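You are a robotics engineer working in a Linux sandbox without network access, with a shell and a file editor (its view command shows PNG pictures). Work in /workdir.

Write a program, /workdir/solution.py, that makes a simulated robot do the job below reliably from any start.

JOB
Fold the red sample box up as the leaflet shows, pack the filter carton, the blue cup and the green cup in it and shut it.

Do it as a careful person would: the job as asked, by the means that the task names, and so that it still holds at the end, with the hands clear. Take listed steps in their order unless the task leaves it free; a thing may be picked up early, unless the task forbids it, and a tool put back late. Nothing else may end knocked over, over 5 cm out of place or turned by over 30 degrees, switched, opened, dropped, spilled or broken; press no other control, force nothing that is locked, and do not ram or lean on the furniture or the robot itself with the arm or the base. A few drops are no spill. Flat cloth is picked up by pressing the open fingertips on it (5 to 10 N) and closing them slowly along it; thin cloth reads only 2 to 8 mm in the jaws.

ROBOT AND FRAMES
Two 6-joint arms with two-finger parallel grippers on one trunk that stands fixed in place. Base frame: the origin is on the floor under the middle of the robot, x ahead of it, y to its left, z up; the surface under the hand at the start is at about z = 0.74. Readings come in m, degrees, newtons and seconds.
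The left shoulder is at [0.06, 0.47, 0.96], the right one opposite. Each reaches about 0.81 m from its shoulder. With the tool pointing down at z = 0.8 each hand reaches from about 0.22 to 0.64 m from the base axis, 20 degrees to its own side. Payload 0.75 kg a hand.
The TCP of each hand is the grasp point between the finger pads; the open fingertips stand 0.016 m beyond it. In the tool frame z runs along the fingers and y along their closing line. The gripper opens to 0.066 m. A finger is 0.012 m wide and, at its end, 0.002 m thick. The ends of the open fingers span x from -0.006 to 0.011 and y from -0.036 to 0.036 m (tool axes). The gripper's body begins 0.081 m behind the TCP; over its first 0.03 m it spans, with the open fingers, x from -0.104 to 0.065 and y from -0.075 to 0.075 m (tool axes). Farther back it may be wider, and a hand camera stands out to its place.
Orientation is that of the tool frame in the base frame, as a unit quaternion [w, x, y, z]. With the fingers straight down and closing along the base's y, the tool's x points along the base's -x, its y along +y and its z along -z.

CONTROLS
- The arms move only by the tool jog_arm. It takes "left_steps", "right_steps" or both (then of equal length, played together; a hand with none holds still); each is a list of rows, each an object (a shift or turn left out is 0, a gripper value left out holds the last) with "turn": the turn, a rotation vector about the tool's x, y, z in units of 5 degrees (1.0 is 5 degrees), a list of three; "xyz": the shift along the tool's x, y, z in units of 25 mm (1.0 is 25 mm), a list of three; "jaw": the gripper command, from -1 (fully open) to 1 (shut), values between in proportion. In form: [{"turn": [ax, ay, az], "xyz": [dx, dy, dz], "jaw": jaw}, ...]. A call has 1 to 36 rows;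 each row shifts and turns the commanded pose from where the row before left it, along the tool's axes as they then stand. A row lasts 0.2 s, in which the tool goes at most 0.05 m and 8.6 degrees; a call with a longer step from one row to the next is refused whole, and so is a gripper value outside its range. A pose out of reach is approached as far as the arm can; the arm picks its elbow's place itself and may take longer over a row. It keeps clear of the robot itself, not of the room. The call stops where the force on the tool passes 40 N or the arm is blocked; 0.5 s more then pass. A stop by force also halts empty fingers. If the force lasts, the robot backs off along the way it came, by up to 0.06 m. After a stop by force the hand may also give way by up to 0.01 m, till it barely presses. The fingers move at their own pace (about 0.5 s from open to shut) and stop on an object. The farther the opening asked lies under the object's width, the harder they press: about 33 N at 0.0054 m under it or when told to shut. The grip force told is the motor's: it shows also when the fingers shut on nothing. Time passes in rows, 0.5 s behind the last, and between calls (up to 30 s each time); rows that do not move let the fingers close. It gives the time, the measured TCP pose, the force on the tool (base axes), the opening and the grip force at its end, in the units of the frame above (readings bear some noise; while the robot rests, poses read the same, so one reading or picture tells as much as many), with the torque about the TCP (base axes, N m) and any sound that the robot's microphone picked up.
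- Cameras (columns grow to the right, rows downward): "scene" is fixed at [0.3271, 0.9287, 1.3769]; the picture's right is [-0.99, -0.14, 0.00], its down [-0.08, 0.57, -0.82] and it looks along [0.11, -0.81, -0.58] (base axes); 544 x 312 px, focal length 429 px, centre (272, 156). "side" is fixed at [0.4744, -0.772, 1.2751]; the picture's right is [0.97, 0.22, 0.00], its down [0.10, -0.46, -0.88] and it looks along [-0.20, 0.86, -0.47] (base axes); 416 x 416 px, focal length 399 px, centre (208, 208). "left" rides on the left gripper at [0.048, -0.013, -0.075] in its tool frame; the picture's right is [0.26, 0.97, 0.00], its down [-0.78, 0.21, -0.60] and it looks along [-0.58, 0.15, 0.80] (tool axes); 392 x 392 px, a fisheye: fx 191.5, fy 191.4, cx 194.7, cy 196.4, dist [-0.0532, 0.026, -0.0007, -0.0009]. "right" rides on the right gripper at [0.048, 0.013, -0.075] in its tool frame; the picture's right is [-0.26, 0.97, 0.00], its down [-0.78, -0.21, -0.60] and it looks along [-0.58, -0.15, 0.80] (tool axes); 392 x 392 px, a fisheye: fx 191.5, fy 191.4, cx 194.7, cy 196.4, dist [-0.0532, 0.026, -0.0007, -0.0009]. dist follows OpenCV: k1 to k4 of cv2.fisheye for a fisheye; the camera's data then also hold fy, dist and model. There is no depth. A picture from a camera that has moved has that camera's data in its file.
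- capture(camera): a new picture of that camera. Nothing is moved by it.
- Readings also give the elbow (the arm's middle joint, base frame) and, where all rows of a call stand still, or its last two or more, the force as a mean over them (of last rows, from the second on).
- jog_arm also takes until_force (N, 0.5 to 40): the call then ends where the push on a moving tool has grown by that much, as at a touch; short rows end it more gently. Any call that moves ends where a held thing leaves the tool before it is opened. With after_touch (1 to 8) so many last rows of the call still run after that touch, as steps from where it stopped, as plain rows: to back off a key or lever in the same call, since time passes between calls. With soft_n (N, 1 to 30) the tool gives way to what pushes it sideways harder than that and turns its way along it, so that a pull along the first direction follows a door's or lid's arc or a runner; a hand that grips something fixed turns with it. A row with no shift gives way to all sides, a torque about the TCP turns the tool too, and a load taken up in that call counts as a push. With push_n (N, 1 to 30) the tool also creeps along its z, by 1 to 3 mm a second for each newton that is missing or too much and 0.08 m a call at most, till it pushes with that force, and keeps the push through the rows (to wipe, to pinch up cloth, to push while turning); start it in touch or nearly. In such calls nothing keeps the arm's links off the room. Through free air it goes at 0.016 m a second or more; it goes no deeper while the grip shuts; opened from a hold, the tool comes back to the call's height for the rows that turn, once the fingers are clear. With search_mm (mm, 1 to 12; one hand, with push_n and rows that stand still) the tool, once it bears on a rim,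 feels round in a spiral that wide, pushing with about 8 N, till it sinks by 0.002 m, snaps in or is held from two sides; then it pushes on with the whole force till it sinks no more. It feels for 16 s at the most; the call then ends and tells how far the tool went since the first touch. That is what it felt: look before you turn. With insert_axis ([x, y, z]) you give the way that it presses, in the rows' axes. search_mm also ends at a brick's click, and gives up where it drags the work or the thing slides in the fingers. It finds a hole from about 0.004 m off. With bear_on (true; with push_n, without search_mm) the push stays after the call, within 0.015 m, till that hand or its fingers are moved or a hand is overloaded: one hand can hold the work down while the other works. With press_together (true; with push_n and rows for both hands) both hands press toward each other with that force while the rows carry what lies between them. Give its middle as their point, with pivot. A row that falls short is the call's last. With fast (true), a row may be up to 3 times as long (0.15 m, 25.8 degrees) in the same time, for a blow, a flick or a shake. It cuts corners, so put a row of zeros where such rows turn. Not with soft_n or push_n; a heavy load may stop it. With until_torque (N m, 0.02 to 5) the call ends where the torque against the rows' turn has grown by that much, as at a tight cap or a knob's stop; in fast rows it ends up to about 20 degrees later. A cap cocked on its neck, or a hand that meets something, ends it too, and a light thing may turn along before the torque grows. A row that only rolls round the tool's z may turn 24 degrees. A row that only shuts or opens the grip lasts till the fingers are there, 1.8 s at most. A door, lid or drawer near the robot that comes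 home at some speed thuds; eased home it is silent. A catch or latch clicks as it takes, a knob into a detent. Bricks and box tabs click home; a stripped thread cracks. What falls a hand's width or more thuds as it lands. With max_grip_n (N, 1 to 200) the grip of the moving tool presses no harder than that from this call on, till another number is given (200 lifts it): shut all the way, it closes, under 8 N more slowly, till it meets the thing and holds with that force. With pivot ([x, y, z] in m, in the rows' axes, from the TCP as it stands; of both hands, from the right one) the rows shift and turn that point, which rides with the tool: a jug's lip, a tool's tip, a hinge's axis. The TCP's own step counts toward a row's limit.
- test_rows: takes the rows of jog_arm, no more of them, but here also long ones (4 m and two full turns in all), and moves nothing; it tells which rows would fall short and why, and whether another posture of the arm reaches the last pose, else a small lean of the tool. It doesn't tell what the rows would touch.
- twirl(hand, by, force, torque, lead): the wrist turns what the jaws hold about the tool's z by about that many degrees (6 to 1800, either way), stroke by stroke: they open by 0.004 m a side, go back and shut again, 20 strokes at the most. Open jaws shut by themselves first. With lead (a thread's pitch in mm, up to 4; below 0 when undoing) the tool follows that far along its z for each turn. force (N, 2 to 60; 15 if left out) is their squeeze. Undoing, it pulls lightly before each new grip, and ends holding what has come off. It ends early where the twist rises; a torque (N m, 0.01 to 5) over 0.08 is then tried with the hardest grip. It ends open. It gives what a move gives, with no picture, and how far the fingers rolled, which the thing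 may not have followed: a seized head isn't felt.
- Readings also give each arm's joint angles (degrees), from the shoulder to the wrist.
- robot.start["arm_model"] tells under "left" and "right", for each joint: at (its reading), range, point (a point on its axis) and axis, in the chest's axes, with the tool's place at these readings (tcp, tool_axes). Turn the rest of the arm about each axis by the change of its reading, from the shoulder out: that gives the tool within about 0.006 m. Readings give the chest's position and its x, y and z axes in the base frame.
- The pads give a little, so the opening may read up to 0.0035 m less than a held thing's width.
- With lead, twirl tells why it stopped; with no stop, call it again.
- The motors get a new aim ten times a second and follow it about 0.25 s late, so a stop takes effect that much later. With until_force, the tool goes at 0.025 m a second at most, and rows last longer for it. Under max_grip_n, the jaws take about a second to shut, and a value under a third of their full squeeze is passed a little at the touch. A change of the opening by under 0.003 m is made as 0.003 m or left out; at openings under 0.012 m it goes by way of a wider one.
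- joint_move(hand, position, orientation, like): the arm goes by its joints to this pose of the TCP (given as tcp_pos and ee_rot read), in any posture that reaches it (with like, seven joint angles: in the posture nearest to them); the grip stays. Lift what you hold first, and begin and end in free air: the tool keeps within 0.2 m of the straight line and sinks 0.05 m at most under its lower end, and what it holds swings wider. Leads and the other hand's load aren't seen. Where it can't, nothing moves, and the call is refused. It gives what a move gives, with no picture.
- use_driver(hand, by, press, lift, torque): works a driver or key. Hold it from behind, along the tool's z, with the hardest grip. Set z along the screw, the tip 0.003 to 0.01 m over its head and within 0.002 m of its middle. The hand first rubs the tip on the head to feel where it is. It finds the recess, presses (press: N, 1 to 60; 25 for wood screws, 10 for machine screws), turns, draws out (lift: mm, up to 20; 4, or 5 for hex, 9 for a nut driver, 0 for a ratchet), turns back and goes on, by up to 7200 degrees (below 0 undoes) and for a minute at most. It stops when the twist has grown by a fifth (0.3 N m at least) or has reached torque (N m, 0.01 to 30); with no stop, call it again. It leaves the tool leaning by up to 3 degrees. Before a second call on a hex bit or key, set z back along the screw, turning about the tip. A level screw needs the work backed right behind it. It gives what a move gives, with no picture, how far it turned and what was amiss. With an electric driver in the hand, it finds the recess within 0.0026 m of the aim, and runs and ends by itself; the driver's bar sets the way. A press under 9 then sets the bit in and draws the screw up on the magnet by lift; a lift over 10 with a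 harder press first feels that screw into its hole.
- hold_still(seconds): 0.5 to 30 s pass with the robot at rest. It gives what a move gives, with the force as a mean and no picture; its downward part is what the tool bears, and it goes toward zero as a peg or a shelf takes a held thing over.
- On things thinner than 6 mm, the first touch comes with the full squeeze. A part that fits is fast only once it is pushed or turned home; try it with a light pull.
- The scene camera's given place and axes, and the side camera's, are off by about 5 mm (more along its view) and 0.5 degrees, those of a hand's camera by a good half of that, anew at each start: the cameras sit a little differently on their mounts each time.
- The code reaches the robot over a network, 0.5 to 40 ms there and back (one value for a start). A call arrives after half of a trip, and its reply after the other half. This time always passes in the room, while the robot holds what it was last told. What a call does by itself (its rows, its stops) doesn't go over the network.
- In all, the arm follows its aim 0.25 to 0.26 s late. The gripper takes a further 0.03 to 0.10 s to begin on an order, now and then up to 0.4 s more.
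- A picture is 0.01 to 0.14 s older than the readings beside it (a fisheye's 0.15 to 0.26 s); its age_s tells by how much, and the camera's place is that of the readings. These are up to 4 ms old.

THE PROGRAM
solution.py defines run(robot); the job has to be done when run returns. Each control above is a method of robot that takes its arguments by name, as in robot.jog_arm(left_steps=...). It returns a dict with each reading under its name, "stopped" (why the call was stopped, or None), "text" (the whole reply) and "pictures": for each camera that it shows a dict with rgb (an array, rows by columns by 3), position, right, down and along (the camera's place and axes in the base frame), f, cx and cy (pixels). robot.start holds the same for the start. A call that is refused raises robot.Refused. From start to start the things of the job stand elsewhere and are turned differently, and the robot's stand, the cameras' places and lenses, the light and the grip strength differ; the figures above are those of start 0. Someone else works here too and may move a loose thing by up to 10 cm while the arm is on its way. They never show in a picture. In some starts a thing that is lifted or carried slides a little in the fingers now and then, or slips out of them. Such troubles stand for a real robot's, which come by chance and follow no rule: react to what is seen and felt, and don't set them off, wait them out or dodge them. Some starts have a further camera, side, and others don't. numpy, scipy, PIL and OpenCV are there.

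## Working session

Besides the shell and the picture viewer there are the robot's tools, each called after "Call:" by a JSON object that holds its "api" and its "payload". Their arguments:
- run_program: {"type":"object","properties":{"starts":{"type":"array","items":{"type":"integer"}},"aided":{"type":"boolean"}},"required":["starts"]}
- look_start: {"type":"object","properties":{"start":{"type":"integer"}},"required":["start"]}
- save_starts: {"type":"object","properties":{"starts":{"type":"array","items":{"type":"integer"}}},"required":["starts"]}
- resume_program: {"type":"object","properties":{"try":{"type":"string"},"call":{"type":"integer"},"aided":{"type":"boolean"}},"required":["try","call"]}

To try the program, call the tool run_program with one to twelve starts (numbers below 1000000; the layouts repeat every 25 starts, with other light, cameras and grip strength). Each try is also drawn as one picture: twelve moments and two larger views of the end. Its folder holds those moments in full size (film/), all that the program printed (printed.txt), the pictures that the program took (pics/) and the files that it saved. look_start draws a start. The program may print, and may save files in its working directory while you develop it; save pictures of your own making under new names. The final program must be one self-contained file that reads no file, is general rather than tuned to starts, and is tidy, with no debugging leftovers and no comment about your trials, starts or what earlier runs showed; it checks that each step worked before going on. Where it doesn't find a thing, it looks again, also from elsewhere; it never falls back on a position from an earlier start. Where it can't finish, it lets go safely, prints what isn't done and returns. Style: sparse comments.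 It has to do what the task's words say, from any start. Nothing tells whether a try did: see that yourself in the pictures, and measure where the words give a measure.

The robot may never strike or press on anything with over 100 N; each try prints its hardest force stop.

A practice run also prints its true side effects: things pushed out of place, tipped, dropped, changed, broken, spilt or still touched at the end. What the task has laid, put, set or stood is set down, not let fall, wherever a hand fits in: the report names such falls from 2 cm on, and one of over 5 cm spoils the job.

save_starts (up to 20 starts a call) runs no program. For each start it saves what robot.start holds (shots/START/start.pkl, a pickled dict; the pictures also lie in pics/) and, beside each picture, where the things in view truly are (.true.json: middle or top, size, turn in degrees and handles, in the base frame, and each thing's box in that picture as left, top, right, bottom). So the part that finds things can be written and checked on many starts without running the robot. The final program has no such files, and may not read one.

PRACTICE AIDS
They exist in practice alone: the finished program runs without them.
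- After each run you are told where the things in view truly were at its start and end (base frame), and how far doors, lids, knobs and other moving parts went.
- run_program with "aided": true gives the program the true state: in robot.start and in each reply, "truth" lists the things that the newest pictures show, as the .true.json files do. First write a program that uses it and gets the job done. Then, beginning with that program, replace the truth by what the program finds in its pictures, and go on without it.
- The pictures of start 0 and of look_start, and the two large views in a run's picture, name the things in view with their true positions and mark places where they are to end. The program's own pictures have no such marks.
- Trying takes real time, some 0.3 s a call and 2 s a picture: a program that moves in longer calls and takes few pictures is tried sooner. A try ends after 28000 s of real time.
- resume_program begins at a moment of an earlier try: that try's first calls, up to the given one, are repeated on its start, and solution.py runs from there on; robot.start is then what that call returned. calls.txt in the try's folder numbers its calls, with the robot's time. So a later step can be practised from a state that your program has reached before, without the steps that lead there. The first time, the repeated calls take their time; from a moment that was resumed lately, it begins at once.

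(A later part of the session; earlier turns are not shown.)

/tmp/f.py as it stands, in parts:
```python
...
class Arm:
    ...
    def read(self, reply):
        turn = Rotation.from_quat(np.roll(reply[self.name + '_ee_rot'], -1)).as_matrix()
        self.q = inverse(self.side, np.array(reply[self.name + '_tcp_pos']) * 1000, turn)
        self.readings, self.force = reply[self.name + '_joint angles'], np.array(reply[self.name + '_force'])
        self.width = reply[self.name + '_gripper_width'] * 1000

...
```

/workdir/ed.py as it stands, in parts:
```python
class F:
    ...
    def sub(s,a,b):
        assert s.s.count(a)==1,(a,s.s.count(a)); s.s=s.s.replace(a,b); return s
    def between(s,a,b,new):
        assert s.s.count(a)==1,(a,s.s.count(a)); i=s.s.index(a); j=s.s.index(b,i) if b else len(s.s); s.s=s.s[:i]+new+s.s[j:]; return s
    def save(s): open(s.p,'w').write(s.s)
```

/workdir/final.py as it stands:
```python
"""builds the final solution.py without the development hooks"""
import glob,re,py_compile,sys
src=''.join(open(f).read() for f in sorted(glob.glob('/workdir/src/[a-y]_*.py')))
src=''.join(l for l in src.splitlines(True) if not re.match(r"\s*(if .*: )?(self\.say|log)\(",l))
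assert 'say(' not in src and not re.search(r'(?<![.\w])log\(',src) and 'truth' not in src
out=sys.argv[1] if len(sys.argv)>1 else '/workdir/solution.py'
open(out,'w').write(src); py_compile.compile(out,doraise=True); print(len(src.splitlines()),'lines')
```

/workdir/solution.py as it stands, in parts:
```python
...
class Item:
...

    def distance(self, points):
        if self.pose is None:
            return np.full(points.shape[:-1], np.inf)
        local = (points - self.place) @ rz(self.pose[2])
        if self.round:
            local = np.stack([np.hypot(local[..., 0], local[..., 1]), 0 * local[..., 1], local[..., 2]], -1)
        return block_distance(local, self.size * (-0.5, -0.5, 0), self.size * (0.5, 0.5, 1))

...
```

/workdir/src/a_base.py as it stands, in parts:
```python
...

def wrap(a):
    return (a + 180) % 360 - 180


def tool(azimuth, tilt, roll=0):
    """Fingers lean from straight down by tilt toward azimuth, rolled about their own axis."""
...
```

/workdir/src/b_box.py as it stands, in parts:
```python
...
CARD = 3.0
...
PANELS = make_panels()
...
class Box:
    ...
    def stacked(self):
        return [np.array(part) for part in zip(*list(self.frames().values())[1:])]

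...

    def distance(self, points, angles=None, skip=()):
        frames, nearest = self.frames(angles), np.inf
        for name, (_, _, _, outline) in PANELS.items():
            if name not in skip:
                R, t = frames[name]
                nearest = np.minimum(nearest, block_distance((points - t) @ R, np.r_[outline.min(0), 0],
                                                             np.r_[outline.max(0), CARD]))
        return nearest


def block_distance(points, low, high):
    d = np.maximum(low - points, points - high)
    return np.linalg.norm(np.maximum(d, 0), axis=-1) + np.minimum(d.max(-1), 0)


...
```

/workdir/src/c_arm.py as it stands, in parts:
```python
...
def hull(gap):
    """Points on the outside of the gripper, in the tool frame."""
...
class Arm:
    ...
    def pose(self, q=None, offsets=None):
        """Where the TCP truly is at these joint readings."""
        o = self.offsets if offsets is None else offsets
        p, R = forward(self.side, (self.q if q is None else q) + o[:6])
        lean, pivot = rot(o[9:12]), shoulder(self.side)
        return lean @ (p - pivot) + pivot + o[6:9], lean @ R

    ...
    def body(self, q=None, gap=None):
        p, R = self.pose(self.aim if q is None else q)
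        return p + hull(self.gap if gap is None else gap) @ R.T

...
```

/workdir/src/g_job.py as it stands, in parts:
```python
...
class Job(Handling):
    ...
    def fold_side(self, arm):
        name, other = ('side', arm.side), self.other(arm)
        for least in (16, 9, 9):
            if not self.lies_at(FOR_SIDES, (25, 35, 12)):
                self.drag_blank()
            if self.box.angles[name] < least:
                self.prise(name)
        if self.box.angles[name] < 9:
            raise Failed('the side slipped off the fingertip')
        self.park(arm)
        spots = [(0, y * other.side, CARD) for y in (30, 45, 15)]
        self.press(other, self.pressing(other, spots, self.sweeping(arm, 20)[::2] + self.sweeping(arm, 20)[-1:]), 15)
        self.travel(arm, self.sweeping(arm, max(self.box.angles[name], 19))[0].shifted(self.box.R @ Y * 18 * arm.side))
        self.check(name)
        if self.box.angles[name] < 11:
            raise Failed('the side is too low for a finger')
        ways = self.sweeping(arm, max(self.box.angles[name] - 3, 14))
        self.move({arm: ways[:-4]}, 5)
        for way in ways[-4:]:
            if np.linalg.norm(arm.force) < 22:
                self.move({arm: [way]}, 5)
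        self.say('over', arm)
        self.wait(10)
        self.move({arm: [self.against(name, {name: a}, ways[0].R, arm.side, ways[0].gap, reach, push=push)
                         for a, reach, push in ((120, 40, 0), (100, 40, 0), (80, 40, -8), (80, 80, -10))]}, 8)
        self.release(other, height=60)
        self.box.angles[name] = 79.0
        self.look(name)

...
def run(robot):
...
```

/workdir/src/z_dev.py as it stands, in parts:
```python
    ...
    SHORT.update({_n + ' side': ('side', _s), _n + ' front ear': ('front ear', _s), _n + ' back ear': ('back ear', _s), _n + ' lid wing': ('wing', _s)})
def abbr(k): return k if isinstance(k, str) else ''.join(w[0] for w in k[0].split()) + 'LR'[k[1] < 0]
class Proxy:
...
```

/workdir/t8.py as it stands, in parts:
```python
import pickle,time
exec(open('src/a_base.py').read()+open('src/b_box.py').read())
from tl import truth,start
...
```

```bash
cd /workdir; cat src/c_arm.py src/d_map.py src/d_track.py
```

```text
# ---------------------------------------------------------------- the arms

OPEN = 66.0
DEAD_BAND = vec(0.12, 0.8, 0.43, 0.2, 0.22, 0.15)
SAG = vec(0, 1.0, 0.5, 0, 0, 0)
CLOSE_ENOUGH = vec(0.07, 0.08, 0.1, 0.3, 0.17, 0.5)
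GIVE = vec(0.7, 0.2, 0.2, 0.3, 0.05, 0.3)  # degrees for each N m
BLOCKS = np.array([((-22, -78, -95), (22, 78, -70)), ((40, -28, -95), (65, 28, -70)),
                   ((-120, -21, -135), (-35, 21, -90)), ((-35, -35, -230), (35, 35, -95))])
FINGER_EDGES = (([(-1.2, 33.3, 11.7), (-15.9, 37, -30.3)], (-1, -1, 0)),
                ([(1.9, 33, 14.7), (6.9, 33, 14.7)], (0, -1, 1)),
                ([(9.6, 37, 11.7), (15, 46.3, -13.3)], (1, 0, 0.5)))


def tip(finger=0, gap=OPEN):
    """The end of the finger on the tool's +y or -y side, or (0) the middle between them."""
    return vec(4.5, finger * (gap / 2 + 1), 16.2)


@functools.lru_cache(None)
def finger_points(finger, gap, spacing):
    """Points on the four edges of a finger, in the tool frame."""
    rings = [[(x, finger * (gap / 2 + y), z) for x in xs for y in ys]
             for z, xs, ys in ((16.2, (0, 10), (0, 2)), (-28, (-16, 20), (4, 22)), (-68, (-27, 30), (7, 28)))]
    return np.vstack([rings[0]] + [along(edge, spacing)[0] for edge in zip(*rings)])


@functools.lru_cache(None)
def hull(gap):
    """Points on the outside of the gripper, in the tool frame."""
    points = [*finger_points(1, gap, 10), *finger_points(-1, gap, 10)]
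    for low, high in BLOCKS:
        axes = [np.linspace(a, b, 2 + (b - a) // 30) for a, b in zip(low, high)]
        points += list(np.stack(np.meshgrid(*axes), -1).reshape(-1, 3))
    return np.array(points)


class Way:
    """A pose to pass: the tool's point `at` lies at p. push is a force to exert there, gap the jaws' opening."""

    def __init__(self, p, R, at=(0, 0, 0), push=(0, 0, 0), gap=None):
        self.at, self.R, self.push, self.gap = vec(*at), R, vec(*push), gap
        self.tcp = p - R @ self.at

    @property
    def point(self):
        return self.tcp + self.R @ self.at

    def shifted(self, shift, push=(0, 0, 0)):
        return Way(self.point + shift, self.R, self.at, push, self.gap)

    def swung(self, hinge, turn):
        return Way(hinge + rot(turn) @ (self.point - hinge), rot(turn) @ self.R, self.at, self.push, self.gap)


class Arm:
    def __init__(self, name, reply):
        self.name, self.side = name, SIGN[name]
        self.offsets = np.zeros(18)  # of the joints, the shoulder's place and turn, the camera's place and turn
        self.gap, self.middle, self.holding, self.carrying = OPEN, SAG.copy(), None, False
        self.read(reply)
        p, R = forward(self.side, self.q)
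        camera = Camera(reply['pictures'][name])
        self.mount = vec(48.1, -12.8 * self.side, -74.9), R.T @ camera.R
        self.restart()

    def read(self, reply):
        turn = Rotation.from_quat(np.roll(reply[self.name + '_ee_rot'], -1)).as_matrix()
        self.q = inverse(self.side, np.array(reply[self.name + '_tcp_pos']) * 1000, turn)
        self.readings, self.force = reply[self.name + '_joint angles'], np.array(reply[self.name + '_force'])
        self.width = reply[self.name + '_gripper_width'] * 1000

    def restart(self):
        self.sent, self.aim = self.q, self.q
        self.heading, self.run, self.push, self.at = np.zeros(6), np.zeros(6), np.zeros(3), np.zeros(3)

    def pose(self, q=None, offsets=None):
        """Where the TCP truly is at these joint readings."""
        o = self.offsets if offsets is None else offsets
        p, R = forward(self.side, (self.q if q is None else q) + o[:6])
        lean, pivot = rot(o[9:12]), shoulder(self.side)
        return lean @ (p - pivot) + pivot + o[6:9], lean @ R

    def joints(self, p, R):
        o = self.offsets
        lean, pivot = rot(o[9:12]), shoulder(self.side)
        return inverse(self.side, (p - pivot - o[6:9]) @ lean + pivot, lean.T @ R) - o[:6]

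    def camera_pose(self, q=None, offsets=None):
        o = self.offsets if offsets is None else offsets
        p, R = self.pose(q, o)
        return p + R @ (self.mount[0] + o[12:15]), R @ rot(o[15:]) @ self.mount[1]

    def where(self, at):
        p, R = self.pose()
        return p + R @ at

    def body(self, q=None, gap=None):
        p, R = self.pose(self.aim if q is None else q)
        return p + hull(self.gap if gap is None else gap) @ R.T

    def row(self, q, gap, push=np.zeros(3), at=np.zeros(3)):
        """The next row toward joint readings q, led by what friction, sag and the push will take off it."""
        step, self.aim, self.gap, self.push, self.at = q - self.aim, q, gap, push, at
        self.heading = np.clip(self.heading + step / 0.08, -1, 1)
        self.run = np.where(self.run * step >= 0, self.run + step, step)
        torque = np.degrees(jacobian(self.side, q, at)[:3].T @ push) / 1000
        p0, R0 = forward(self.side, self.sent)
        self.sent = q + DEAD_BAND * self.heading - self.middle + GIVE * torque
        p, R = forward(self.side, self.sent)
        return {'xyz': (R0.T @ (p - p0) / 25).tolist(), 'turn': (rotvec(R0.T @ R) / 5).tolist(),
                'jaw': float(1 - 2 * self.gap / OPEN)}

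    def learn(self):
        """After a move through free air: where the joints come to rest beside their aim."""
        rest = np.clip(self.q - self.sent + DEAD_BAND * self.heading, SAG - 1, SAG + 1)
        self.middle += 0.3 * (rest - self.middle) * (abs(self.run) > 0.5)

    def correct(self):
        """Leads the joints on that rest beside their aim, and lets friction hold the others."""
        miss = self.q - self.aim
        off = abs(miss) > CLOSE_ENOUGH
        self.middle = np.clip(self.middle + miss * off * 0.35, SAG - 1, SAG + 1)
        self.heading = -np.sign(miss) * off

    def fit_fingers(self, cameras):
        """The camera's shift on its mount, from where the open fingers stand in its pictures."""
        light = np.percentile([c.rgb.max(2) for c in cameras], 75, axis=0).astype(np.float32)
        dark = -np.log(cv2.GaussianBlur(light, (0, 0), 0.7) + 10)
        camera = copy.copy(cameras[0])
        camera.p, camera.R = self.mount
        points, ways, out = [], [], []
        for flip in (vec(1, 1, 1), vec(1, -1, 1)):
            for (a, b), side in FINGER_EDGES:
                points += list(np.linspace(a, b, 8) * flip)
                ways += [unit(np.subtract(b, a)) * flip] * 8
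                out += [side * flip] * 8
        points, ways, out = np.array(points), np.array(ways), np.array(out)
        shifts = np.stack(np.meshgrid(*[np.arange(-9, 9.1, 1.5)] * 3), -1).reshape(-1, 1, 3)
        pixels, n = camera.project(points - shifts), normals(camera, points, ways, out)[1]
        contrast = np.clip(sample(dark, pixels - 2 * n) - sample(dark, pixels + 2 * n), 0, 0.5)
        move = np.r_[shifts[contrast.sum(1).argmax(), 0], 0, 0, 0]
        for reach in (4, 3, 2):
            pixels, n = normals(camera, points, ways, out, move)
            edge, drop = find_drops(dark, pixels, n, reach)
            move, firmness = robust_step(lambda m: ((camera.project(points, m) - edge) * n).sum(1)[drop > 0.15],
                                         move, reach / 4, vec(3, 3, 3, 0.3, 0.3, 0.3))
        return move, firmness


def apart(a, b):
    """The room between two grippers, each given as TCP, axes and opening."""
    room = np.inf
    for (p, R, gap), (other, turn, opening) in ((a, b), (b, a)):
        points = (other + hull(opening) @ turn.T - p) @ R
        jaws = [((-w, -gap / 2 - d, low), (w, gap / 2 + d, high)) for w, d, low, high in ((28, 28, -70, -20), (17, 17, -20, 16))]
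        room = min(room, *(block_distance(points, *np.array(block)).min() for block in [*BLOCKS, *jaws]))
    return room - 6


def slack(q):
    """How many degrees the joints are inside their comfortable range."""
    return min(q[2] - 32, 150 - q[2], 130 - abs(q[3]), q[4] - 14, 118 - q[4], 168 - abs(q[5]), 64 - q[1])


def weights(firmness, slack):
    """Turns an error into standard deviations, given how firmly it was measured and the model's own slack."""
    return np.linalg.cholesky(np.linalg.inv(np.linalg.inv(firmness + 1e-6 * np.eye(6)) + np.diag(slack ** 2))).T


OFFSET_SIZES = 2 * vec(0.7, 0.5, 0.5, 3, 3, 3, 3, 3, 2, 0.25, 0.25, 0.01, 3, 3, 3, 0.3, 0.3, 0.3)


def fit_arms(arms, views, fingers, pose):
    """Fits the arms' offsets and the blank's pose to views: (arm, readings, camera in the box frame, weights)."""
    def residual(x):
        offsets, box = dict(zip(arms, x[:36].reshape(2, 18))), Box(*pose + x[36:])
        out = [W @ (offsets[arm][12:] - move) for arm, (move, W) in fingers.items()]
        for arm, q, (p, R), W in views:
            cp, cR = arm.camera_pose(q, offsets[arm])
            out.append(W @ np.r_[cp - box.world(p), rotvec(cR @ (box.R @ R).T)])
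        return np.concatenate(out)
    x = np.r_[arms[0].offsets, arms[1].offsets, 0, 0, 0]
    for scale in (20, 6, 2):
        x, _ = robust_step(residual, x, scale, np.r_[OFFSET_SIZES, OFFSET_SIZES, 50, 50, 50], 2)
    arms[0].offsets, arms[1].offsets = x[:36].reshape(2, 18)
    return pose + x[36:], np.linalg.norm(residual(x)[12:].reshape(-1, 6), axis=1)


# ---------------------------------------------------------------- the table from above

CELL = 5.0
GROUND = np.stack([*np.mgrid[0:900:CELL, -650:650:CELL], np.full((180, 260), TABLE)], -1)


def ground_view(camera):
    """The picture laid on the table's plane, and where it shows that plane rather than the dark robot."""
    pixels = camera.project(GROUND).astype(np.float32)
    rgb = cv2.remap(cv2.GaussianBlur(camera.rgb, (0, 0), 0.8), pixels[..., 0], pixels[..., 1], cv2.INTER_LINEAR)
    shown = camera.covers(pixels)
    middle = shown & (abs(GROUND[..., 0] - 450) < 200) & (abs(GROUND[..., 1] + 50) < 350)
    if middle.sum() < 100:
        return rgb, shown & False
    return rgb, shown & (rgb.max(2) > 0.5 * np.percentile(rgb.max(2)[middle], 70))


def tints(rgb):
    """Red over green and green over blue, as logarithms."""
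    f = np.log(rgb.astype(np.float32) + 8)
    return f[..., :2] - f[..., 1:]


def map_obstacles(cameras, box, items):
    """For each cell, the distance to whatever large thing no picture shows to be bare table."""
    beside = box.distance(GROUND)
    free = (beside < 12) | (GROUND[..., 0] < 290) | (GROUND[..., 1] > 430) | (GROUND[..., 1] < -300)
    for item in items:
        free |= item.distance(GROUND) < 20
    near = np.zeros_like(free)
    for camera in sorted(cameras, key=lambda c: c.dist is None):
        rgb, shown = ground_view(camera)
        ring = shown & (beside > 20) & (beside < 120) & (GROUND[..., 0] > 260)
        if ring.sum() > 300:
            like = np.linalg.norm(tints(rgb) - np.median(tints(rgb)[ring], 0), axis=-1) < 0.09
            free |= binary_opening(like & shown, np.ones((4, 4))) & ~(near & (camera.dist is None))
            near |= shown & (camera.dist is not None)
    patches = label(binary_opening(~free, np.ones((3, 3))))[0]
    return distance_transform_edt((patches == 0) | (np.bincount(patches.ravel()) < 400)[patches]) * CELL


# ---------------------------------------------------------------- following the box

def panel_sides(outline):
    """Outward normals of a panel's sides, and how far out each lies."""
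    out = unit(np.roll(outline, -1, 0) - outline) @ [[0, 1], [-1, 0]]
    out *= np.sign(((outline - outline.mean(0)) * out).sum(1, keepdims=True))
    return out, (out * outline).sum(1)


def panel_edges():
    """Points round each flat panel: its number, their place, direction and outward normal, and which are cut."""
    parts = []
    for number, (_, _, _, outline) in enumerate(PANELS.values()):
        points, ways = along(np.c_[outline, np.full(len(outline), CARD / 2)], 8, closed=True)
        out = np.cross(Z, ways)
        out *= np.sign(((points[:, :2] - outline.mean(0)) * out[:, :2]).sum(1, keepdims=True))
        cut = ~np.any([((points + out)[:, :2] @ n.T < limit).all(1) for n, limit in SIDES], axis=0)
        parts.append((np.full(len(points), number), points, ways, out, cut))
    return map(np.concatenate, zip(*parts))


def panel_faces():
    """Points spread over the flat panels: their panel's number and their place."""
    points = np.mgrid[-160:272:20, -130:131:20].reshape(2, -1).T
    owner, index = np.nonzero([(points @ out.T < limit).all(1) for out, limit in SIDES])
    return owner, np.c_[points[index], np.full(len(index), CARD / 2)]


def folded(frames, owner, points):
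    return np.einsum('nij,nj->ni', frames[0][owner], points) + frames[1][owner]


SIDES = [panel_sides(panel[3]) for panel in PANELS.values()]
OWNER, EDGE, EDGE_WAY, EDGE_OUT, CUT = panel_edges()
FACES, CREASES = panel_faces(), list(PANELS)[1:]


class Sight:
    """A picture, and the edges of the box at which its red should end."""

    def __init__(self, camera):
        self.camera, self.red, light = camera, redness(camera.rgb), camera.rgb.max(2)
        self.vote = np.where(self.red > 0.15, 1.0, -1.0 * (light > 0.6 * np.percentile(light, 70)))
        self.vote *= camera.covers(np.stack(np.indices(light.shape)[::-1], -1))

    def votes(self, points):
        """1 where a point is seen as red, -1 where it is not, 0 where the dark robot may hide it."""
        pixels = self.camera.project(points)
        return sample(self.vote, pixels) * self.camera.covers(pixels)

    def depth(self, frames, rays):
        nearest = np.full(rays.shape[:-1], np.inf)
        for R, t, (out, limit) in zip(*frames, SIDES):
            origin, way = (self.camera.p - t) @ R, rays @ R
            far = (CARD / 2 - origin[2]) / (way[..., 2] + 1e-9)
            hit = ((origin[:2] + far[..., None] * way[..., :2]) @ out.T < limit).all(-1) & (far > 0)
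            nearest = np.where(hit, np.minimum(nearest, far), nearest)
        return nearest

    def edges(self, box):
        """The edge points that show: panel, flat place, pixel, outward normal, pixels for each mm, and if red lies beyond."""
        camera, frames = self.camera, box.stacked()
        R, points = frames[0][OWNER], folded(frames, OWNER, EDGE)
        ways, out = (np.einsum('nij,nj->ni', R, v) for v in (EDGE_WAY, EDGE_OUT))
        far = np.linalg.norm(camera.p - points, axis=1)
        back = (camera.p - points) / far[:, None]
        face = np.sign((back * R[..., 2]).sum(1, keepdims=True)) * CARD / 2
        pixels, n = normals(camera, points + face * R[..., 2], ways, out)
        scale = camera.f[0] / far
        step = n * np.maximum(2, 3 * scale)[:, None]
        inset = points - 2 * out - camera.p
        own, inside, outside = self.depth(frames, np.array([unit(inset), *camera.rays(np.array([pixels - step, pixels + step]))]))
        shown = (own > np.linalg.norm(inset, axis=1) - 1) & np.isfinite(inside) & camera.covers(pixels, 6)
        shown &= np.isinf(outside) | CUT & ((back * out).sum(1) * scale > 0.15)
        return [a[shown] for a in (OWNER, EDGE + face * Z, pixels, n, scale, np.isfinite(outside))]

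    def evidence(self, pixels, n, reach):
        """For each edge point: 1 where red ends within reach, below 0 where it does not, 0 where no red is seen."""
        spots = pixels[..., None, :] + (n * reach[:, None])[:, None] * np.linspace(-1, 1, 7)[:, None]
        red = sample(self.red, spots)
        drop = np.clip((red[..., :2].max(-1) - red[..., 1:].min(-1) - 0.04) / 0.08, 0, 1)
        return (1.6 * drop - 0.6) * (red[..., :2].max(-1) > 0.15)

    def support(self, box, scale):
        """How much red the box covers and how many of its cut edges show inside it; scale is pixels for each mm."""
        outlines = self.camera.project(folded(box.stacked(), OWNER, EDGE))
        cover = np.zeros(self.red.shape, np.uint8)
        for number in range(len(PANELS)):
            cv2.fillPoly(cover, [np.int32(outlines[OWNER == number].clip(-2000, 2000) * 8)], 1, shift=3)
        _, _, pixels, n, scales, within = self.edges(box)
        cuts = self.evidence(pixels, n, 1.5 + 3.5 * scales) * within * np.minimum(scales, 1)
        return self.vote[cover > 0].sum() / (40 * max(scale, 0.6) ** 2) + cuts.sum()


def search_pose(sights, box, reach):
    """The pose within reach of the present one that lays most of the box on red."""
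    points, pose = box.local(folded(box.stacked(), *FACES)), box.pose
    for span in (reach, reach / 4, reach / 16):
        steps = np.linspace(-1, 1, 13)
        shifts = pose[:2] + np.stack(np.meshgrid(steps, steps), -1).reshape(-1, 2) * span[:2]
        yaws = pose[2] + steps * span[2]
        places = np.c_[shifts, np.full(len(shifts), TABLE)][:, None]
        scores = np.array([sum(sight.votes(places + points @ rz(yaw).T).sum(1) for sight in sights) for yaw in yaws])
        turn, shift = np.unravel_index(scores.argmax(), scores.shape)
        pose = np.r_[shifts[shift], yaws[turn]]
    return pose


def scan_angle(sights, box, name, span):
    """Sets a crease to the angle that the pictures support best."""
    held = box.angles[name]
    step = {'back': 2, 'lid': 2.5, 'front': 4}.get(name, 6)
    scales = [sight.camera.f[0] / np.linalg.norm(box.point(name, 30) - sight.camera.p) for sight in sights]
    scores = {}
    for angle in held + step * np.arange(-int(min(span, held + 12) / step), min(span, 98 - held) / step):
        box.angles[name] = angle
        scores[angle] = sum(s.support(box, scale) for s, scale in zip(sights, scales)) - 0.15 * min(abs(angle - held), 24)
    box.angles[name] = max(scores, key=scores.get, default=held)


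def refine(sights, box, unsure, slacks):
    """Fits pose and unsure angles to the edges, the other angles and each camera being a little off as well.

    Returns how many edge points fit and how many do not."""
    pose, angles = box.pose.copy(), vec(*(box.angles[name] for name in CREASES))
    free = np.array([name in unsure for name in CREASES])
    prior = np.r_[8, 8, 3, np.where(free, 5, 1.5),
                  np.ravel([np.repeat((0.6, 0.03) if s.camera.dist is None else (0.8, 0.3), 3) for s in sights])]
    x = np.zeros(len(prior))

    def set_box(shift, turns):
        box.pose, box.angles = pose + shift, dict(zip(PANELS, [0, *angles + turns]))
        return box.stacked()

    def residual(x):
        frames = set_box(x[:3], x[3:17])
        return np.concatenate([((sight.camera.project(folded(frames, owner, flat), move) - edge) * n).sum(1) / spread
                               for sight, move, (owner, flat, edge, n, spread) in zip(sights, x[17:].reshape(-1, 6), matches)])
    for slack in slacks:
        set_box(x[:3], x[3:17])
        matches, count = [], 0
        for sight in sights:
            owner, flat, pixels, n, scale, _ = sight.edges(box)
            reach = np.minimum(1.5 + slack * scale, 25)
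            edge, drop = find_drops(sight.red, pixels, n, reach)
            weight = sight.evidence(pixels, n, reach)
            good = (weight > 0) & (drop > 0.05)
            count += (weight != 0).sum()
            matches.append((owner[good], flat[good], edge[good], n[good], (0.4 + 0.25 * slack * scale)[good]))
        x, _ = robust_step(residual, x, 1, prior, 2)
    fits = (abs(residual(x)) < 2).sum()
    set_box(x[:3], x[3:17] * free)
    return fits, count - fits


def track(sights, box, unsure, span):
    refine(sights, box, unsure, (8, 4))
    for name in unsure:
        scan_angle(sights, box, name, span)
    return refine(sights, box, unsure, (4, 2, 1.5))


def follow(sights, box, unsure, span, guesses):
    """The box as the pictures show it, whether it has stayed or was moved; None if nothing fits.

    The unsure creases are sought within span of their angles, starting from each of the guesses."""
    best, found = -np.inf, None
    for angles in guesses:
        stayed = copy.deepcopy(box)
        stayed.angles.update(angles)
        moved = copy.deepcopy(stayed)
        moved.pose = search_pose(sights, stayed, vec(130, 130, 45))
        for trial, bonus in ((stayed, 8), (moved, 0)):
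            fits, misses = track(sights, trial, unsure, span)
            if fits > max(40, 1.2 * misses) and fits - misses / 2 + bonus > best:
                best, found = fits - misses / 2 + bonus, trial
    return found
```

```bash
cd /workdir; for d in runs/07[4-9]_start*; do awk -v d=$(basename $d) '/^STEP [45] /{f=1} /^STEP 6 /{f=0} f&&/ over | done /{print d, $0}' $d/log.txt; done | sed -E 's/ aim \[[^]]*\]//g; s/\.0([],])/\1/g; s/, /,/g' | awk '/over/{printf "%s", $0; next} {print " ->", $4,$5,$6,$7}' | cut -c1-170
```

```text
074_start14 [283] over l err [4,0.9,1.4] F [-8,18,8] w 30.0 beL=-7 sL=139 feL=-7 -> beL=-1 sL=83 feL=-1 box
074_start14 [390] over r err [0.7,-1.4,0.1] F [-8,-9,12] w 30.2 feR=-10 sR=140 beR=-10 -> feR=-5 sR=84 beR=-5 
074_start16 [444] over l err [-0.3,2.3,-4] F [-8,21,8] w 30.3 beL=-5 sL=138 feL=-5 -> beL=-1 sL=82 feL=-1 
074_start16 [544] over r err [0.4,-0.8,-0.2] F [-8,-8,10] w 30.3 sL=79 sR=140 feR=-10 beR=-10 -> sL=79 sR=84 feR=-1 beR=-0
074_start17 [417] over l err [-3.9,0.8,-3.6] F [-11,18,10] w 30.0 sL=140 beL=-10 feL=-10 box [10,-7,-5] -> sL=84 beL=-2 feL=-2 
074_start17 [527] over r err [2.3,-2.1,-0.6] F [-3,-9,10] w 30.3 beR=-15 sR=142 feR=-15 box [2,-1,-0] -> beR=-7 sR=85 feR=-7 box
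074_start19 [563] over l err [-0.6,2.7,-3.6] F [-10,20,10] w 30.6 sL=141 feL=-12 beL=-12 -> sL=85 feL=-6 beL=-6 
074_start19 [661] over r err [0.6,-0.6,0.1] F [-6,-9,12] w 29.9 sR=140 beR=-10 feR=-10 box [-2,-0,-0] -> sR=84 beR=-0 feR=-0 box
077_start10 [312] over l err [-0.1,2.2,-4.5] F [-10,18,8] w 40.4 feL=-6 sL=138 beL=-6 -> feL=-1 sL=83 beL=-1 box
077_start10 [412] over r err [2.1,-0.8,1] F [-4,-10,10] w 39.8 feR=-11 sR=140 beR=-11 -> feR=-5 sR=84 beR=-5 
077_start15 [285] over l err [4.8,0.8,2] F [-8,18,8] w 40.3 sL=138 feL=-6 beL=-6 -> sL=82 feL=-0 beL=-1 
077_start15 [390] over r err [2.6,-0.1,1.4] F [-6,-10,10] w 39.9 sR=140 beR=-11 feR=-11 -> sR=84 beR=-0 feR=-0 
077_start16 [308] over l err [3.9,2.3,-0.2] F [-8,20,8] w 40.5 beL=-8 sL=139 feL=-9 -> beL=-0 sL=84 feL=-1 
077_start16 [409] over r err [0.8,-1.5,0.2] F [-6,-10,11] w 40.1 sR=139 feR=-8 beR=-8 -> sR=84 feR=-0 beR=-0 
077_start3 [266] over l err [-0.1,2.5,-3.1] F [-11,20,8] w 40.3 sL=137 beL=-4 feL=-4 -> sL=82 beL=-1 feL=-1 
077_start3 [365] over r err [1.4,-2,-1.9] F [-7,-12,11] w 39.9 sR=142 beR=-14 feR=-14 -> sR=86 beR=-8 feR=-8 
079_start0 [300] over l err [0.1,1.2,-1.5] F [-10,20,7] w 40.3 beL=-2 sL=136 feL=-2 -> beL=-1 sL=82 feL=-1 box
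079_start0 [399] over r err [1.2,-0.5,0.2] F [-5,-10,10] w 39.9 sR=140 feR=-10 beR=-10 -> sR=84 feR=-0 beR=-0 box
079_start1 [385] over l err [4.5,0.4,3.8] F [-10,21,7] w 40.4 sL=138 beL=-6 feL=-6 -> sL=83 beL=-0 feL=-0 box
079_start1 [485] over r err [1.2,-0.8,0.9] F [-7,-10,10] w 40.2 feR=-10 sR=140 beR=-10 -> feR=-0 sR=84 beR=-0 box
079_start15 [277] over l err [1.3,0.9,-0.9] F [-10,20,7] w 40.3 sL=138 feL=-5 beL=-5 -> sL=82 feL=-1 beL=-1 
079_start15 [479] over r err [-0,-1.3,0.2] F [-6,-9,12] w 40.3 sR=139 beR=-8 feR=-8 -> sR=84 beR=-0 feR=-0 
079_start4 [331] over l err [0.5,1.7,-0.6] F [-9,20,8] w 40.0 sL=139 feL=-7 beL=-7 -> sL=83 feL=-1 beL=-1 box
079_start4 [465] over r err [0.4,-1.7,-0.2] F [-6,-8,12] w 40.0 sL=80 sR=140 feR=-9 beR=-9 -> sR=84 feR=-0 beR=-0 box
079_start5 [323] over l err [4,0.5,3.1] F [-11,20,8] w 40.3 sL=138 feL=-6 beL=-6 -> sL=83 feL=-1 beL=-1 box
079_start5 [418] over r err [0.4,-0.8,-0] F [-7,-9,12] w 40.1 beR=-10 sR=140 feR=-10 -> beR=-0 sR=84 feR=-0 
079_start7 [316] over l err [3.4,-0,1.4] F [-11,21,4] w 40.0 sL=131 -> sL=78 box [-1,2,-0] 
079_start7 [417] over r err [1.3,-1.6,0.5] F [-5,-8,10] w 40.0 sR=139 feR=-8 beR=-8 -> sR=83 feR=-0 beR=-0 
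```

```bash
cd /workdir; grep -n "distance(" src/[a-g]*.py | grep -v "def " | grep "box\|Box" | cut -c1-160; grep -n "\.body(\|\.where(\|\.pose(.*offsets\|frames(" src/[a-g]*.py | cut -c1-150; python3 -m pyflakes --version; python3 - <<'E'
import ast,re
import subprocess
subprocess.run('python3 final.py /tmp/fin.py',shell=True)
s=open('/tmp/fin.py').read()
t=ast.parse(s)
names=[n.name for n in ast.walk(t) if isinstance(n,(ast.FunctionDef,ast.ClassDef))]
names+=[x.id for n in t.body if isinstance(n,ast.Assign) for tg in n.targets for x in ast.walk(tg) if isinstance(x,ast.Name)]
for n in names:
    if len(re.findall(r'\b'+n+r'\b',s))<2: print('unused',n)
print(max(len(l) for l in s.splitlines()), sum(len(l)>120 for l in s.splitlines()))
E
```

```text
src/b_box.py:88:                nearest = np.minimum(nearest, block_distance((points - t) @ R, np.r_[outline.min(0), 0],
src/d_map.py:28:    beside = box.distance(GROUND)
src/e_robot.py:110:        return min(points[:, 2].min() - TABLE, self.room_distance(points).min(), self.box.distance(points).min(),
src/e_robot.py:190:                    room = min(room, 2 * self.box.distance(points[points[:, 2] > way.point[2] + 15]).min())
src/g_job.py:143:            spots = [spot for spot in spots if self.box.distance(self.box.world(spot)) < 1][:4]
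src/g_job.py:248:        roomy = self.room_distance(Box(*FOR_EARS).world(RIM)).min() > 15
src/b_box.py:64:    def frames(self, angles=None):
src/b_box.py:75:        return [np.array(part) for part in zip(*list(self.frames().values())[1:])]
src/b_box.py:80:        R, t = self.frames(angles)[name]
src/b_box.py:84:        frames, nearest = self.frames(angles), np.inf
src/b_box.py:107:    seen = np.where(light > 0.45 * np.median(light[60:250, 100:290]), red, np.nan)
src/c_arm.py:108:        self.run = np.where(self.run * step >= 0, self.run + step, step)
src/d_track.py:45:        self.vote = np.where(self.red > 0.15, 1.0, -1.0 * (light > 0.6 * np.percentile(light, 70)))
src/d_track.py:59:            nearest = np.where(hit, np.minimum(nearest, far), nearest)
src/d_track.py:129:    prior = np.r_[8, 8, 3, np.where(free, 5, 1.5),
src/e_robot.py:109:        points, other = arm.body(q), self.other(arm)
src/e_robot.py:167:                    self.move({arm: [Way(p + Z * (TABLE + 12 - arm.where(tip(0, 0))[2]), R)]}, 4)
src/g_job.py:27:        turn, shift = self.box.frames(angles)[name]
src/g_job.py:37:        turn, way = self.box.frames(angles)[name][0], PANELS[name][2]
src/g_job.py:45:        outward, _, inward = self.box.frames(angles)['lid'][0].T
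src/g_job.py:153:        self.move({arm: [path[-1].shifted(path[-1].point - arm.where(path[-1].at), path[-1].push)]
1744 lines
unused wrap
135 17
python3.13: No module named pyflakes
```

```bash
cd /workdir; cat ed.py; python3 - <<'E'
from ed import F
F('b_box.py').between("    def distance(self, points, angles=None, skip=()):","\n\ndef block_distance",'''    def distance(self, points):
        return np.min([block_distance((points - t) @ R, np.r_[outline.min(0), 0], np.r_[outline.max(0), CARD])
                       for R, t, (*_, outline) in zip(*self.stacked(), PANELS.values())], axis=0)
''').save()
F('a_base.py').sub('''def wrap(a):
    return (a + 180) % 360 - 180


''','').save()
F('z_dev.py').sub("def abbr(k)","def wrap(a): return (a + 180) % 360 - 180\ndef abbr(k)").save()
F('c_arm.py').sub('''    def body(self, q=None, gap=None):
        p, R = self.pose(self.aim if q is None else q)
        return p + hull(self.gap if gap is None else gap) @ R.T
''','''    def body(self, q):
        p, R = self.pose(q)
        return p + hull(self.gap) @ R.T
''').save()
F('g_job.py').sub("np.linalg.norm(arm.force) < 22","np.linalg.norm(arm.force) < 28").save()
E
sed -n 78,98p src/b_box.py; python3 final.py; awk 'length>120{print FILENAME": "FNR": "length}' solution.py | head -20
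```

```text
class F:
    def __init__(s,n): s.p='/workdir/src/'+n; s.s=open(s.p).read()
    def sub(s,a,b):
        assert s.s.count(a)==1,(a,s.s.count(a)); s.s=s.s.replace(a,b); return s
    def between(s,a,b,new):
        assert s.s.count(a)==1,(a,s.s.count(a)); i=s.s.index(a); j=s.s.index(b,i) if b else len(s.s); s.s=s.s[:i]+new+s.s[j:]; return s
    def save(s): open(s.p,'w').write(s.s)
        """A point of a panel: reach from its crease, slide along it, above its inner face."""
        _, at, way, _ = PANELS[name]
        R, t = self.frames(angles)[name]
        return R @ (at + way * reach + abs(np.cross(way, Z)) * slide + Z * above) + t

    def distance(self, points):
        return np.min([block_distance((points - t) @ R, np.r_[outline.min(0), 0], np.r_[outline.max(0), CARD])
                       for R, t, (*_, outline) in zip(*self.stacked(), PANELS.values())], axis=0)


def block_distance(points, low, high):
    d = np.maximum(low - points, points - high)
    return np.linalg.norm(np.maximum(d, 0), axis=-1) + np.minimum(d.max(-1), 0)


def redness(rgb):
    f = cv2.GaussianBlur(rgb.astype(np.float32), (0, 0), 0.7)
    return (f[..., 0] - f[..., 1]) / (f[..., 0] + f[..., 1] + 30)


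def sight_blank(camera, box, search, prior=(30, 10)):
1735 lines
solution.py: 209: 125
solution.py: 363: 130
solution.py: 525: 129
solution.py: 660: 126
solution.py: 671: 130
solution.py: 716: 122
solution.py: 737: 127
solution.py: 955: 125
solution.py: 996: 128
solution.py: 1013: 126
solution.py: 1233: 122
solution.py: 1234: 126
solution.py: 1235: 122
solution.py: 1249: 134
solution.py: 1390: 128
solution.py: 1411: 135
solution.py: 1542: 122
```

Call:
{"api": "run_program", "payload": {"starts": [43,27]}}

```text
start 43: the program ran to its end; ended at 1315 s after 859 calls; force stops 0; side effects: none; picture: runs/080_start43/film.png
truly, at the start (base frame, m): red sample box middle [0.366, -0.175, 0.741], turned -93.0 degrees; filter carton middle [0.568, 0.049, 0.755], turned 95.0 degrees; red sample box inside top [0.368, -0.175, 0.743], turned -93.0 degrees; blue cup middle [0.299, -0.4, 0.756], turned 51.0 degrees; green cup middle [0.56, -0.389, 0.754], turned -72.0 degrees; red sample box left front ear middle [0.282, -0.055, 0.741], turned to -0.0 degrees (shut 90.0, open 0.0); red sample box left side middle [0.372, -0.059, 0.741], turned to 0.0 degrees (shut 90.0, open 0.0); red sample box right back ear middle [0.448, -0.295, 0.741], turned to 0.0 degrees (shut 90.0, open 0.0); red sample box right side middle [0.36, -0.291, 0.741], turned to 0.0 degrees (shut 90.0, open 0.0); red sample box front wall middle [0.277, -0.171, 0.741], turned to -0.0 degrees (shut 90.0, open 0.0); red sample box wall top middle [0.25, -0.17, 0.741], turned to -0.0 degrees (shut 90.0, open 0.0); red sample box inner wall middle [0.222, -0.168, 0.741], turned to -0.0 degrees (shut 90.0, open 0.0); red sample box left back ear middle [0.46, -0.064, 0.741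], turned to 0.0 degrees (shut 90.0, open 0.0); red sample box right lid wing middle [0.536, -0.289, 0.741], turned to 0.0 degrees (shut 90.0, open 0.0); red sample box right front ear middle [0.27, -0.287, 0.741], turned to -0.0 degrees (shut 90.0, open 0.0); red sample box back wall middle [0.455, -0.18, 0.741], turned to -0.0 degrees (shut 90.0, open 0.0)
truly, at the end (base frame, m): red sample box right lid wing middle [0.345, -0.127, 0.774], turned to 87.7 degrees (shut 90.0, open 0.0); red sample box right side middle [0.339, -0.128, 0.766], turned to 89.3 degrees (shut 90.0, open 0.0); red sample box lid middle [0.399, -0.058, 0.792], turned to 91.2 degrees (shut 90.0, open 0.0); red sample box back wall middle [0.446, -0.092, 0.766], turned to 87.3 degrees (shut 90.0, open 0.0); red sample box wall top middle [0.344, -0.018, 0.791], turned to 79.1 degrees (shut 90.0, open 0.0); red sample box lid flap middle [0.351, -0.023, 0.774], turned to 88.3 degrees (shut 90.0, open 0.0); red sample box inner wall middle [0.347, -0.02, 0.768], turned to 99.9 degrees (shut 90.0, open 0.0); red sample box front wall middle [0.342, -0.016, 0.766], turned to 89.5 degrees (shut 90.0, open 0.0); red sample box left side middle [0.448, 0.02, 0.766], turned to 89.3 degrees (shut 90.0, open 0.0); red sample box left lid wing middle [0.449, 0.015, 0.774], turned to 87.7 degrees (shut 90.0, open 0.0)
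truly, parts that move: red sample box left front ear turns from 90 (shut) to 0 (open) degrees: -0 at the start, -16.1 to 146.5 on the way, 89.6 at the end; red sample box left side turns from 90 (shut) to 0 (open) degrees: 0 at the start, 0 to 142 on the way, 89.3 at the end; red sample box right back ear turns from 90 (shut) to 0 (open) degrees: 0 at the start, -14.7 to 145.8 on the way, 89.4 at the end; red sample box right side turns from 90 (shut) to 0 (open) degrees: 0 at the start, 0 to 141.6 on the way, 89.3 at the end; red sample box front wall turns from 90 (shut) to 0 (open) degrees: -0 at the start, -0 to 92 on the way, 89.5 at the end; red sample box wall top turns from 90 (shut) to 0 (open) degrees: -0 at the start, -0.1 to 83.1 on the way, 79.1 at the end; red sample box inner wall turns from 90 (shut) to 0 (open) degrees: -0 at the start, -0 to 123.1 on the way, 99.9 at the end; red sample box left back ear turns from 90 (shut) to 0 (open) degrees: 0 at the start, -16 to 145.4 on the way, 89.6 at the end
The box is folded, packed and shut.

start 27: the program ran to its end; ended at 1671 s after 1118 calls; force stops 0; side effects: none; picture: runs/080_start27/film.png
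truly, at the start (base frame, m): red sample box middle [0.388, -0.023, 0.741], turned -85.0 degrees; filter carton middle [0.5, 0.247, 0.755], turned 0.0 degrees; red sample box inside top [0.39, -0.023, 0.743], turned -85.0 degrees; blue cup middle [0.348, -0.228, 0.756], turned -110.0 degrees; green cup middle [0.498, -0.216, 0.754], turned 70.0 degrees; red sample box right side middle [0.399, -0.138, 0.741], turned to 0.0 degrees (shut 90.0, open 0.0); red sample box right front ear middle [0.309, -0.146, 0.741], turned to -0.0 degrees (shut 90.0, open 0.0); red sample box right back ear middle [0.486, -0.131, 0.741], turned to 0.0 degrees (shut 90.0, open 0.0); red sample box front wall middle [0.3, -0.031, 0.741], turned to -0.0 degrees (shut 90.0, open 0.0); red sample box wall top middle [0.272, -0.033, 0.741], turned to -0.0 degrees (shut 90.0, open 0.0); red sample box inner wall middle [0.245, -0.035, 0.741], turned to -0.0 degrees (shut 90.0, open 0.0); red sample box left side middle [0.378, 0.093, 0.741], turned to 0.0 degrees (shut 90.0, open 0.0); red sample box left front ear middle [0.289, 0.085, 0.741], turned to -0.0 degrees (shut 90.0, open 0.0); red sample box back wall middle [0.477, -0.015, 0.741], turned to -0.0 degrees (shut 90.0, open 0.0); red sample box right lid wing middle [0.572, -0.112, 0.741], turned to 0.0 degrees (shut 90.0, open 0.0); red sample box left back ear middle [0.466, 0.1, 0.741], turned to 0.0 degrees (shut 90.0, open 0.0)
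truly, at the end (base frame, m): red sample box right lid wing middle [0.343, -0.127, 0.773], turned to 87.8 degrees (shut 90.0, open 0.0); red sample box right side middle [0.337, -0.127, 0.766], turned to 89.6 degrees (shut 90.0, open 0.0); red sample box lid middle [0.397, -0.058, 0.791], turned to 92.2 degrees (shut 90.0, open 0.0); red sample box back wall middle [0.444, -0.092, 0.766], turned to 87.4 degrees (shut 90.0, open 0.0); red sample box wall top middle [0.342, -0.017, 0.791], turned to 88.3 degrees (shut 90.0, open 0.0); red sample box lid flap middle [0.349, -0.022, 0.771], turned to 87.3 degrees (shut 90.0, open 0.0); red sample box inner wall middle [0.345, -0.02, 0.767], turned to 90.9 degrees (shut 90.0, open 0.0); red sample box front wall middle [0.34, -0.015, 0.766], turned to 89.4 degrees (shut 90.0, open 0.0); red sample box left side middle [0.446, 0.02, 0.766], turned to 89.6 degrees (shut 90.0, open 0.0)
truly, parts that move: red sample box right side turns from 90 (shut) to 0 (open) degrees: 0 at the start, -0.1 to 140.7 on the way, 89.6 at the end; red sample box right front ear turns from 90 (shut) to 0 (open) degrees: -0 at the start, -12.8 to 145.4 on the way, 89.6 at the end; red sample box right back ear turns from 90 (shut) to 0 (open) degrees: 0 at the start, -12.8 to 147.9 on the way, 89.4 at the end; red sample box front wall turns from 90 (shut) to 0 (open) degrees: -0 at the start, -0 to 92.3 on the way, 89.4 at the end; red sample box wall top turns from 90 (shut) to 0 (open) degrees: -0 at the start, -0.1 to 97.5 on the way, 88.3 at the end; red sample box inner wall turns from 90 (shut) to 0 (open) degrees: -0 at the start, -0 to 105.8 on the way, 90.9 at the end; red sample box left side turns from 90 (shut) to 0 (open) degrees: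 0 at the start, 0 to 142 on the way, 89.6 at the end; red sample box left front ear turns from 90 (shut) to 0 (open) degrees: -0 at the start, -16.4 to 146.4 on the way, 89.6 at the end
The box is folded, packed and shut.
```

View /workdir/runs/080_start43/film.png

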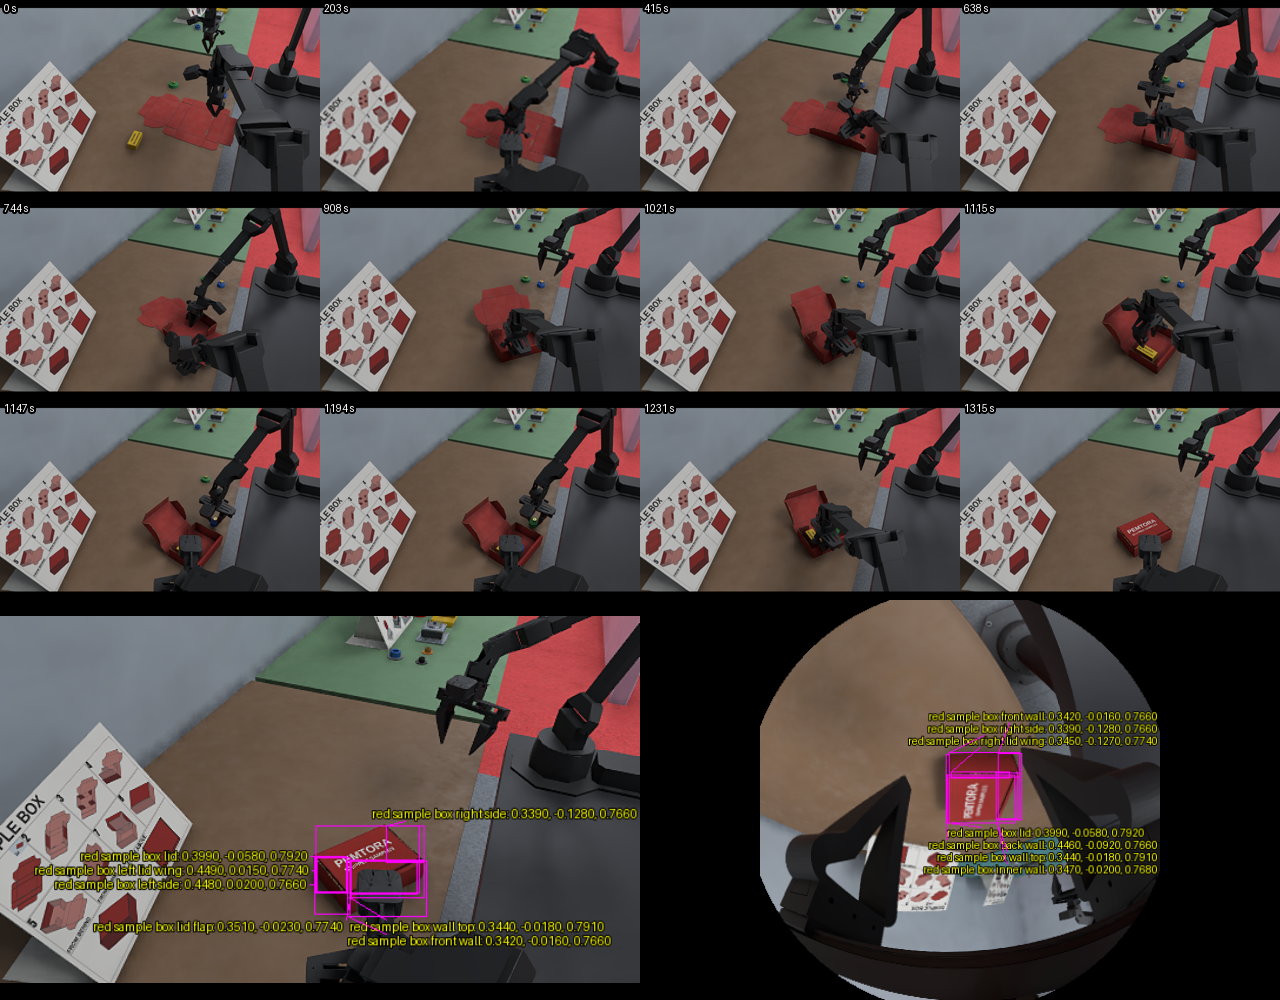

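```bash
cd /workdir; ls runs/080_start43 runs/080_start43/film; cp solution.py old/final_080.py
```

```text
runs/080_start43:
calls.txt
film
film.png
pics
printed.txt
solution.py

runs/080_start43/film:
00_0s.png
01_203s.png
02_415s.png
03_638s.png
04_744s.png
05_908s.png
06_1021s.png
07_1115s.png
08_1147s.png
09_1194s.png
10_1231s.png
11_1315s.png
```

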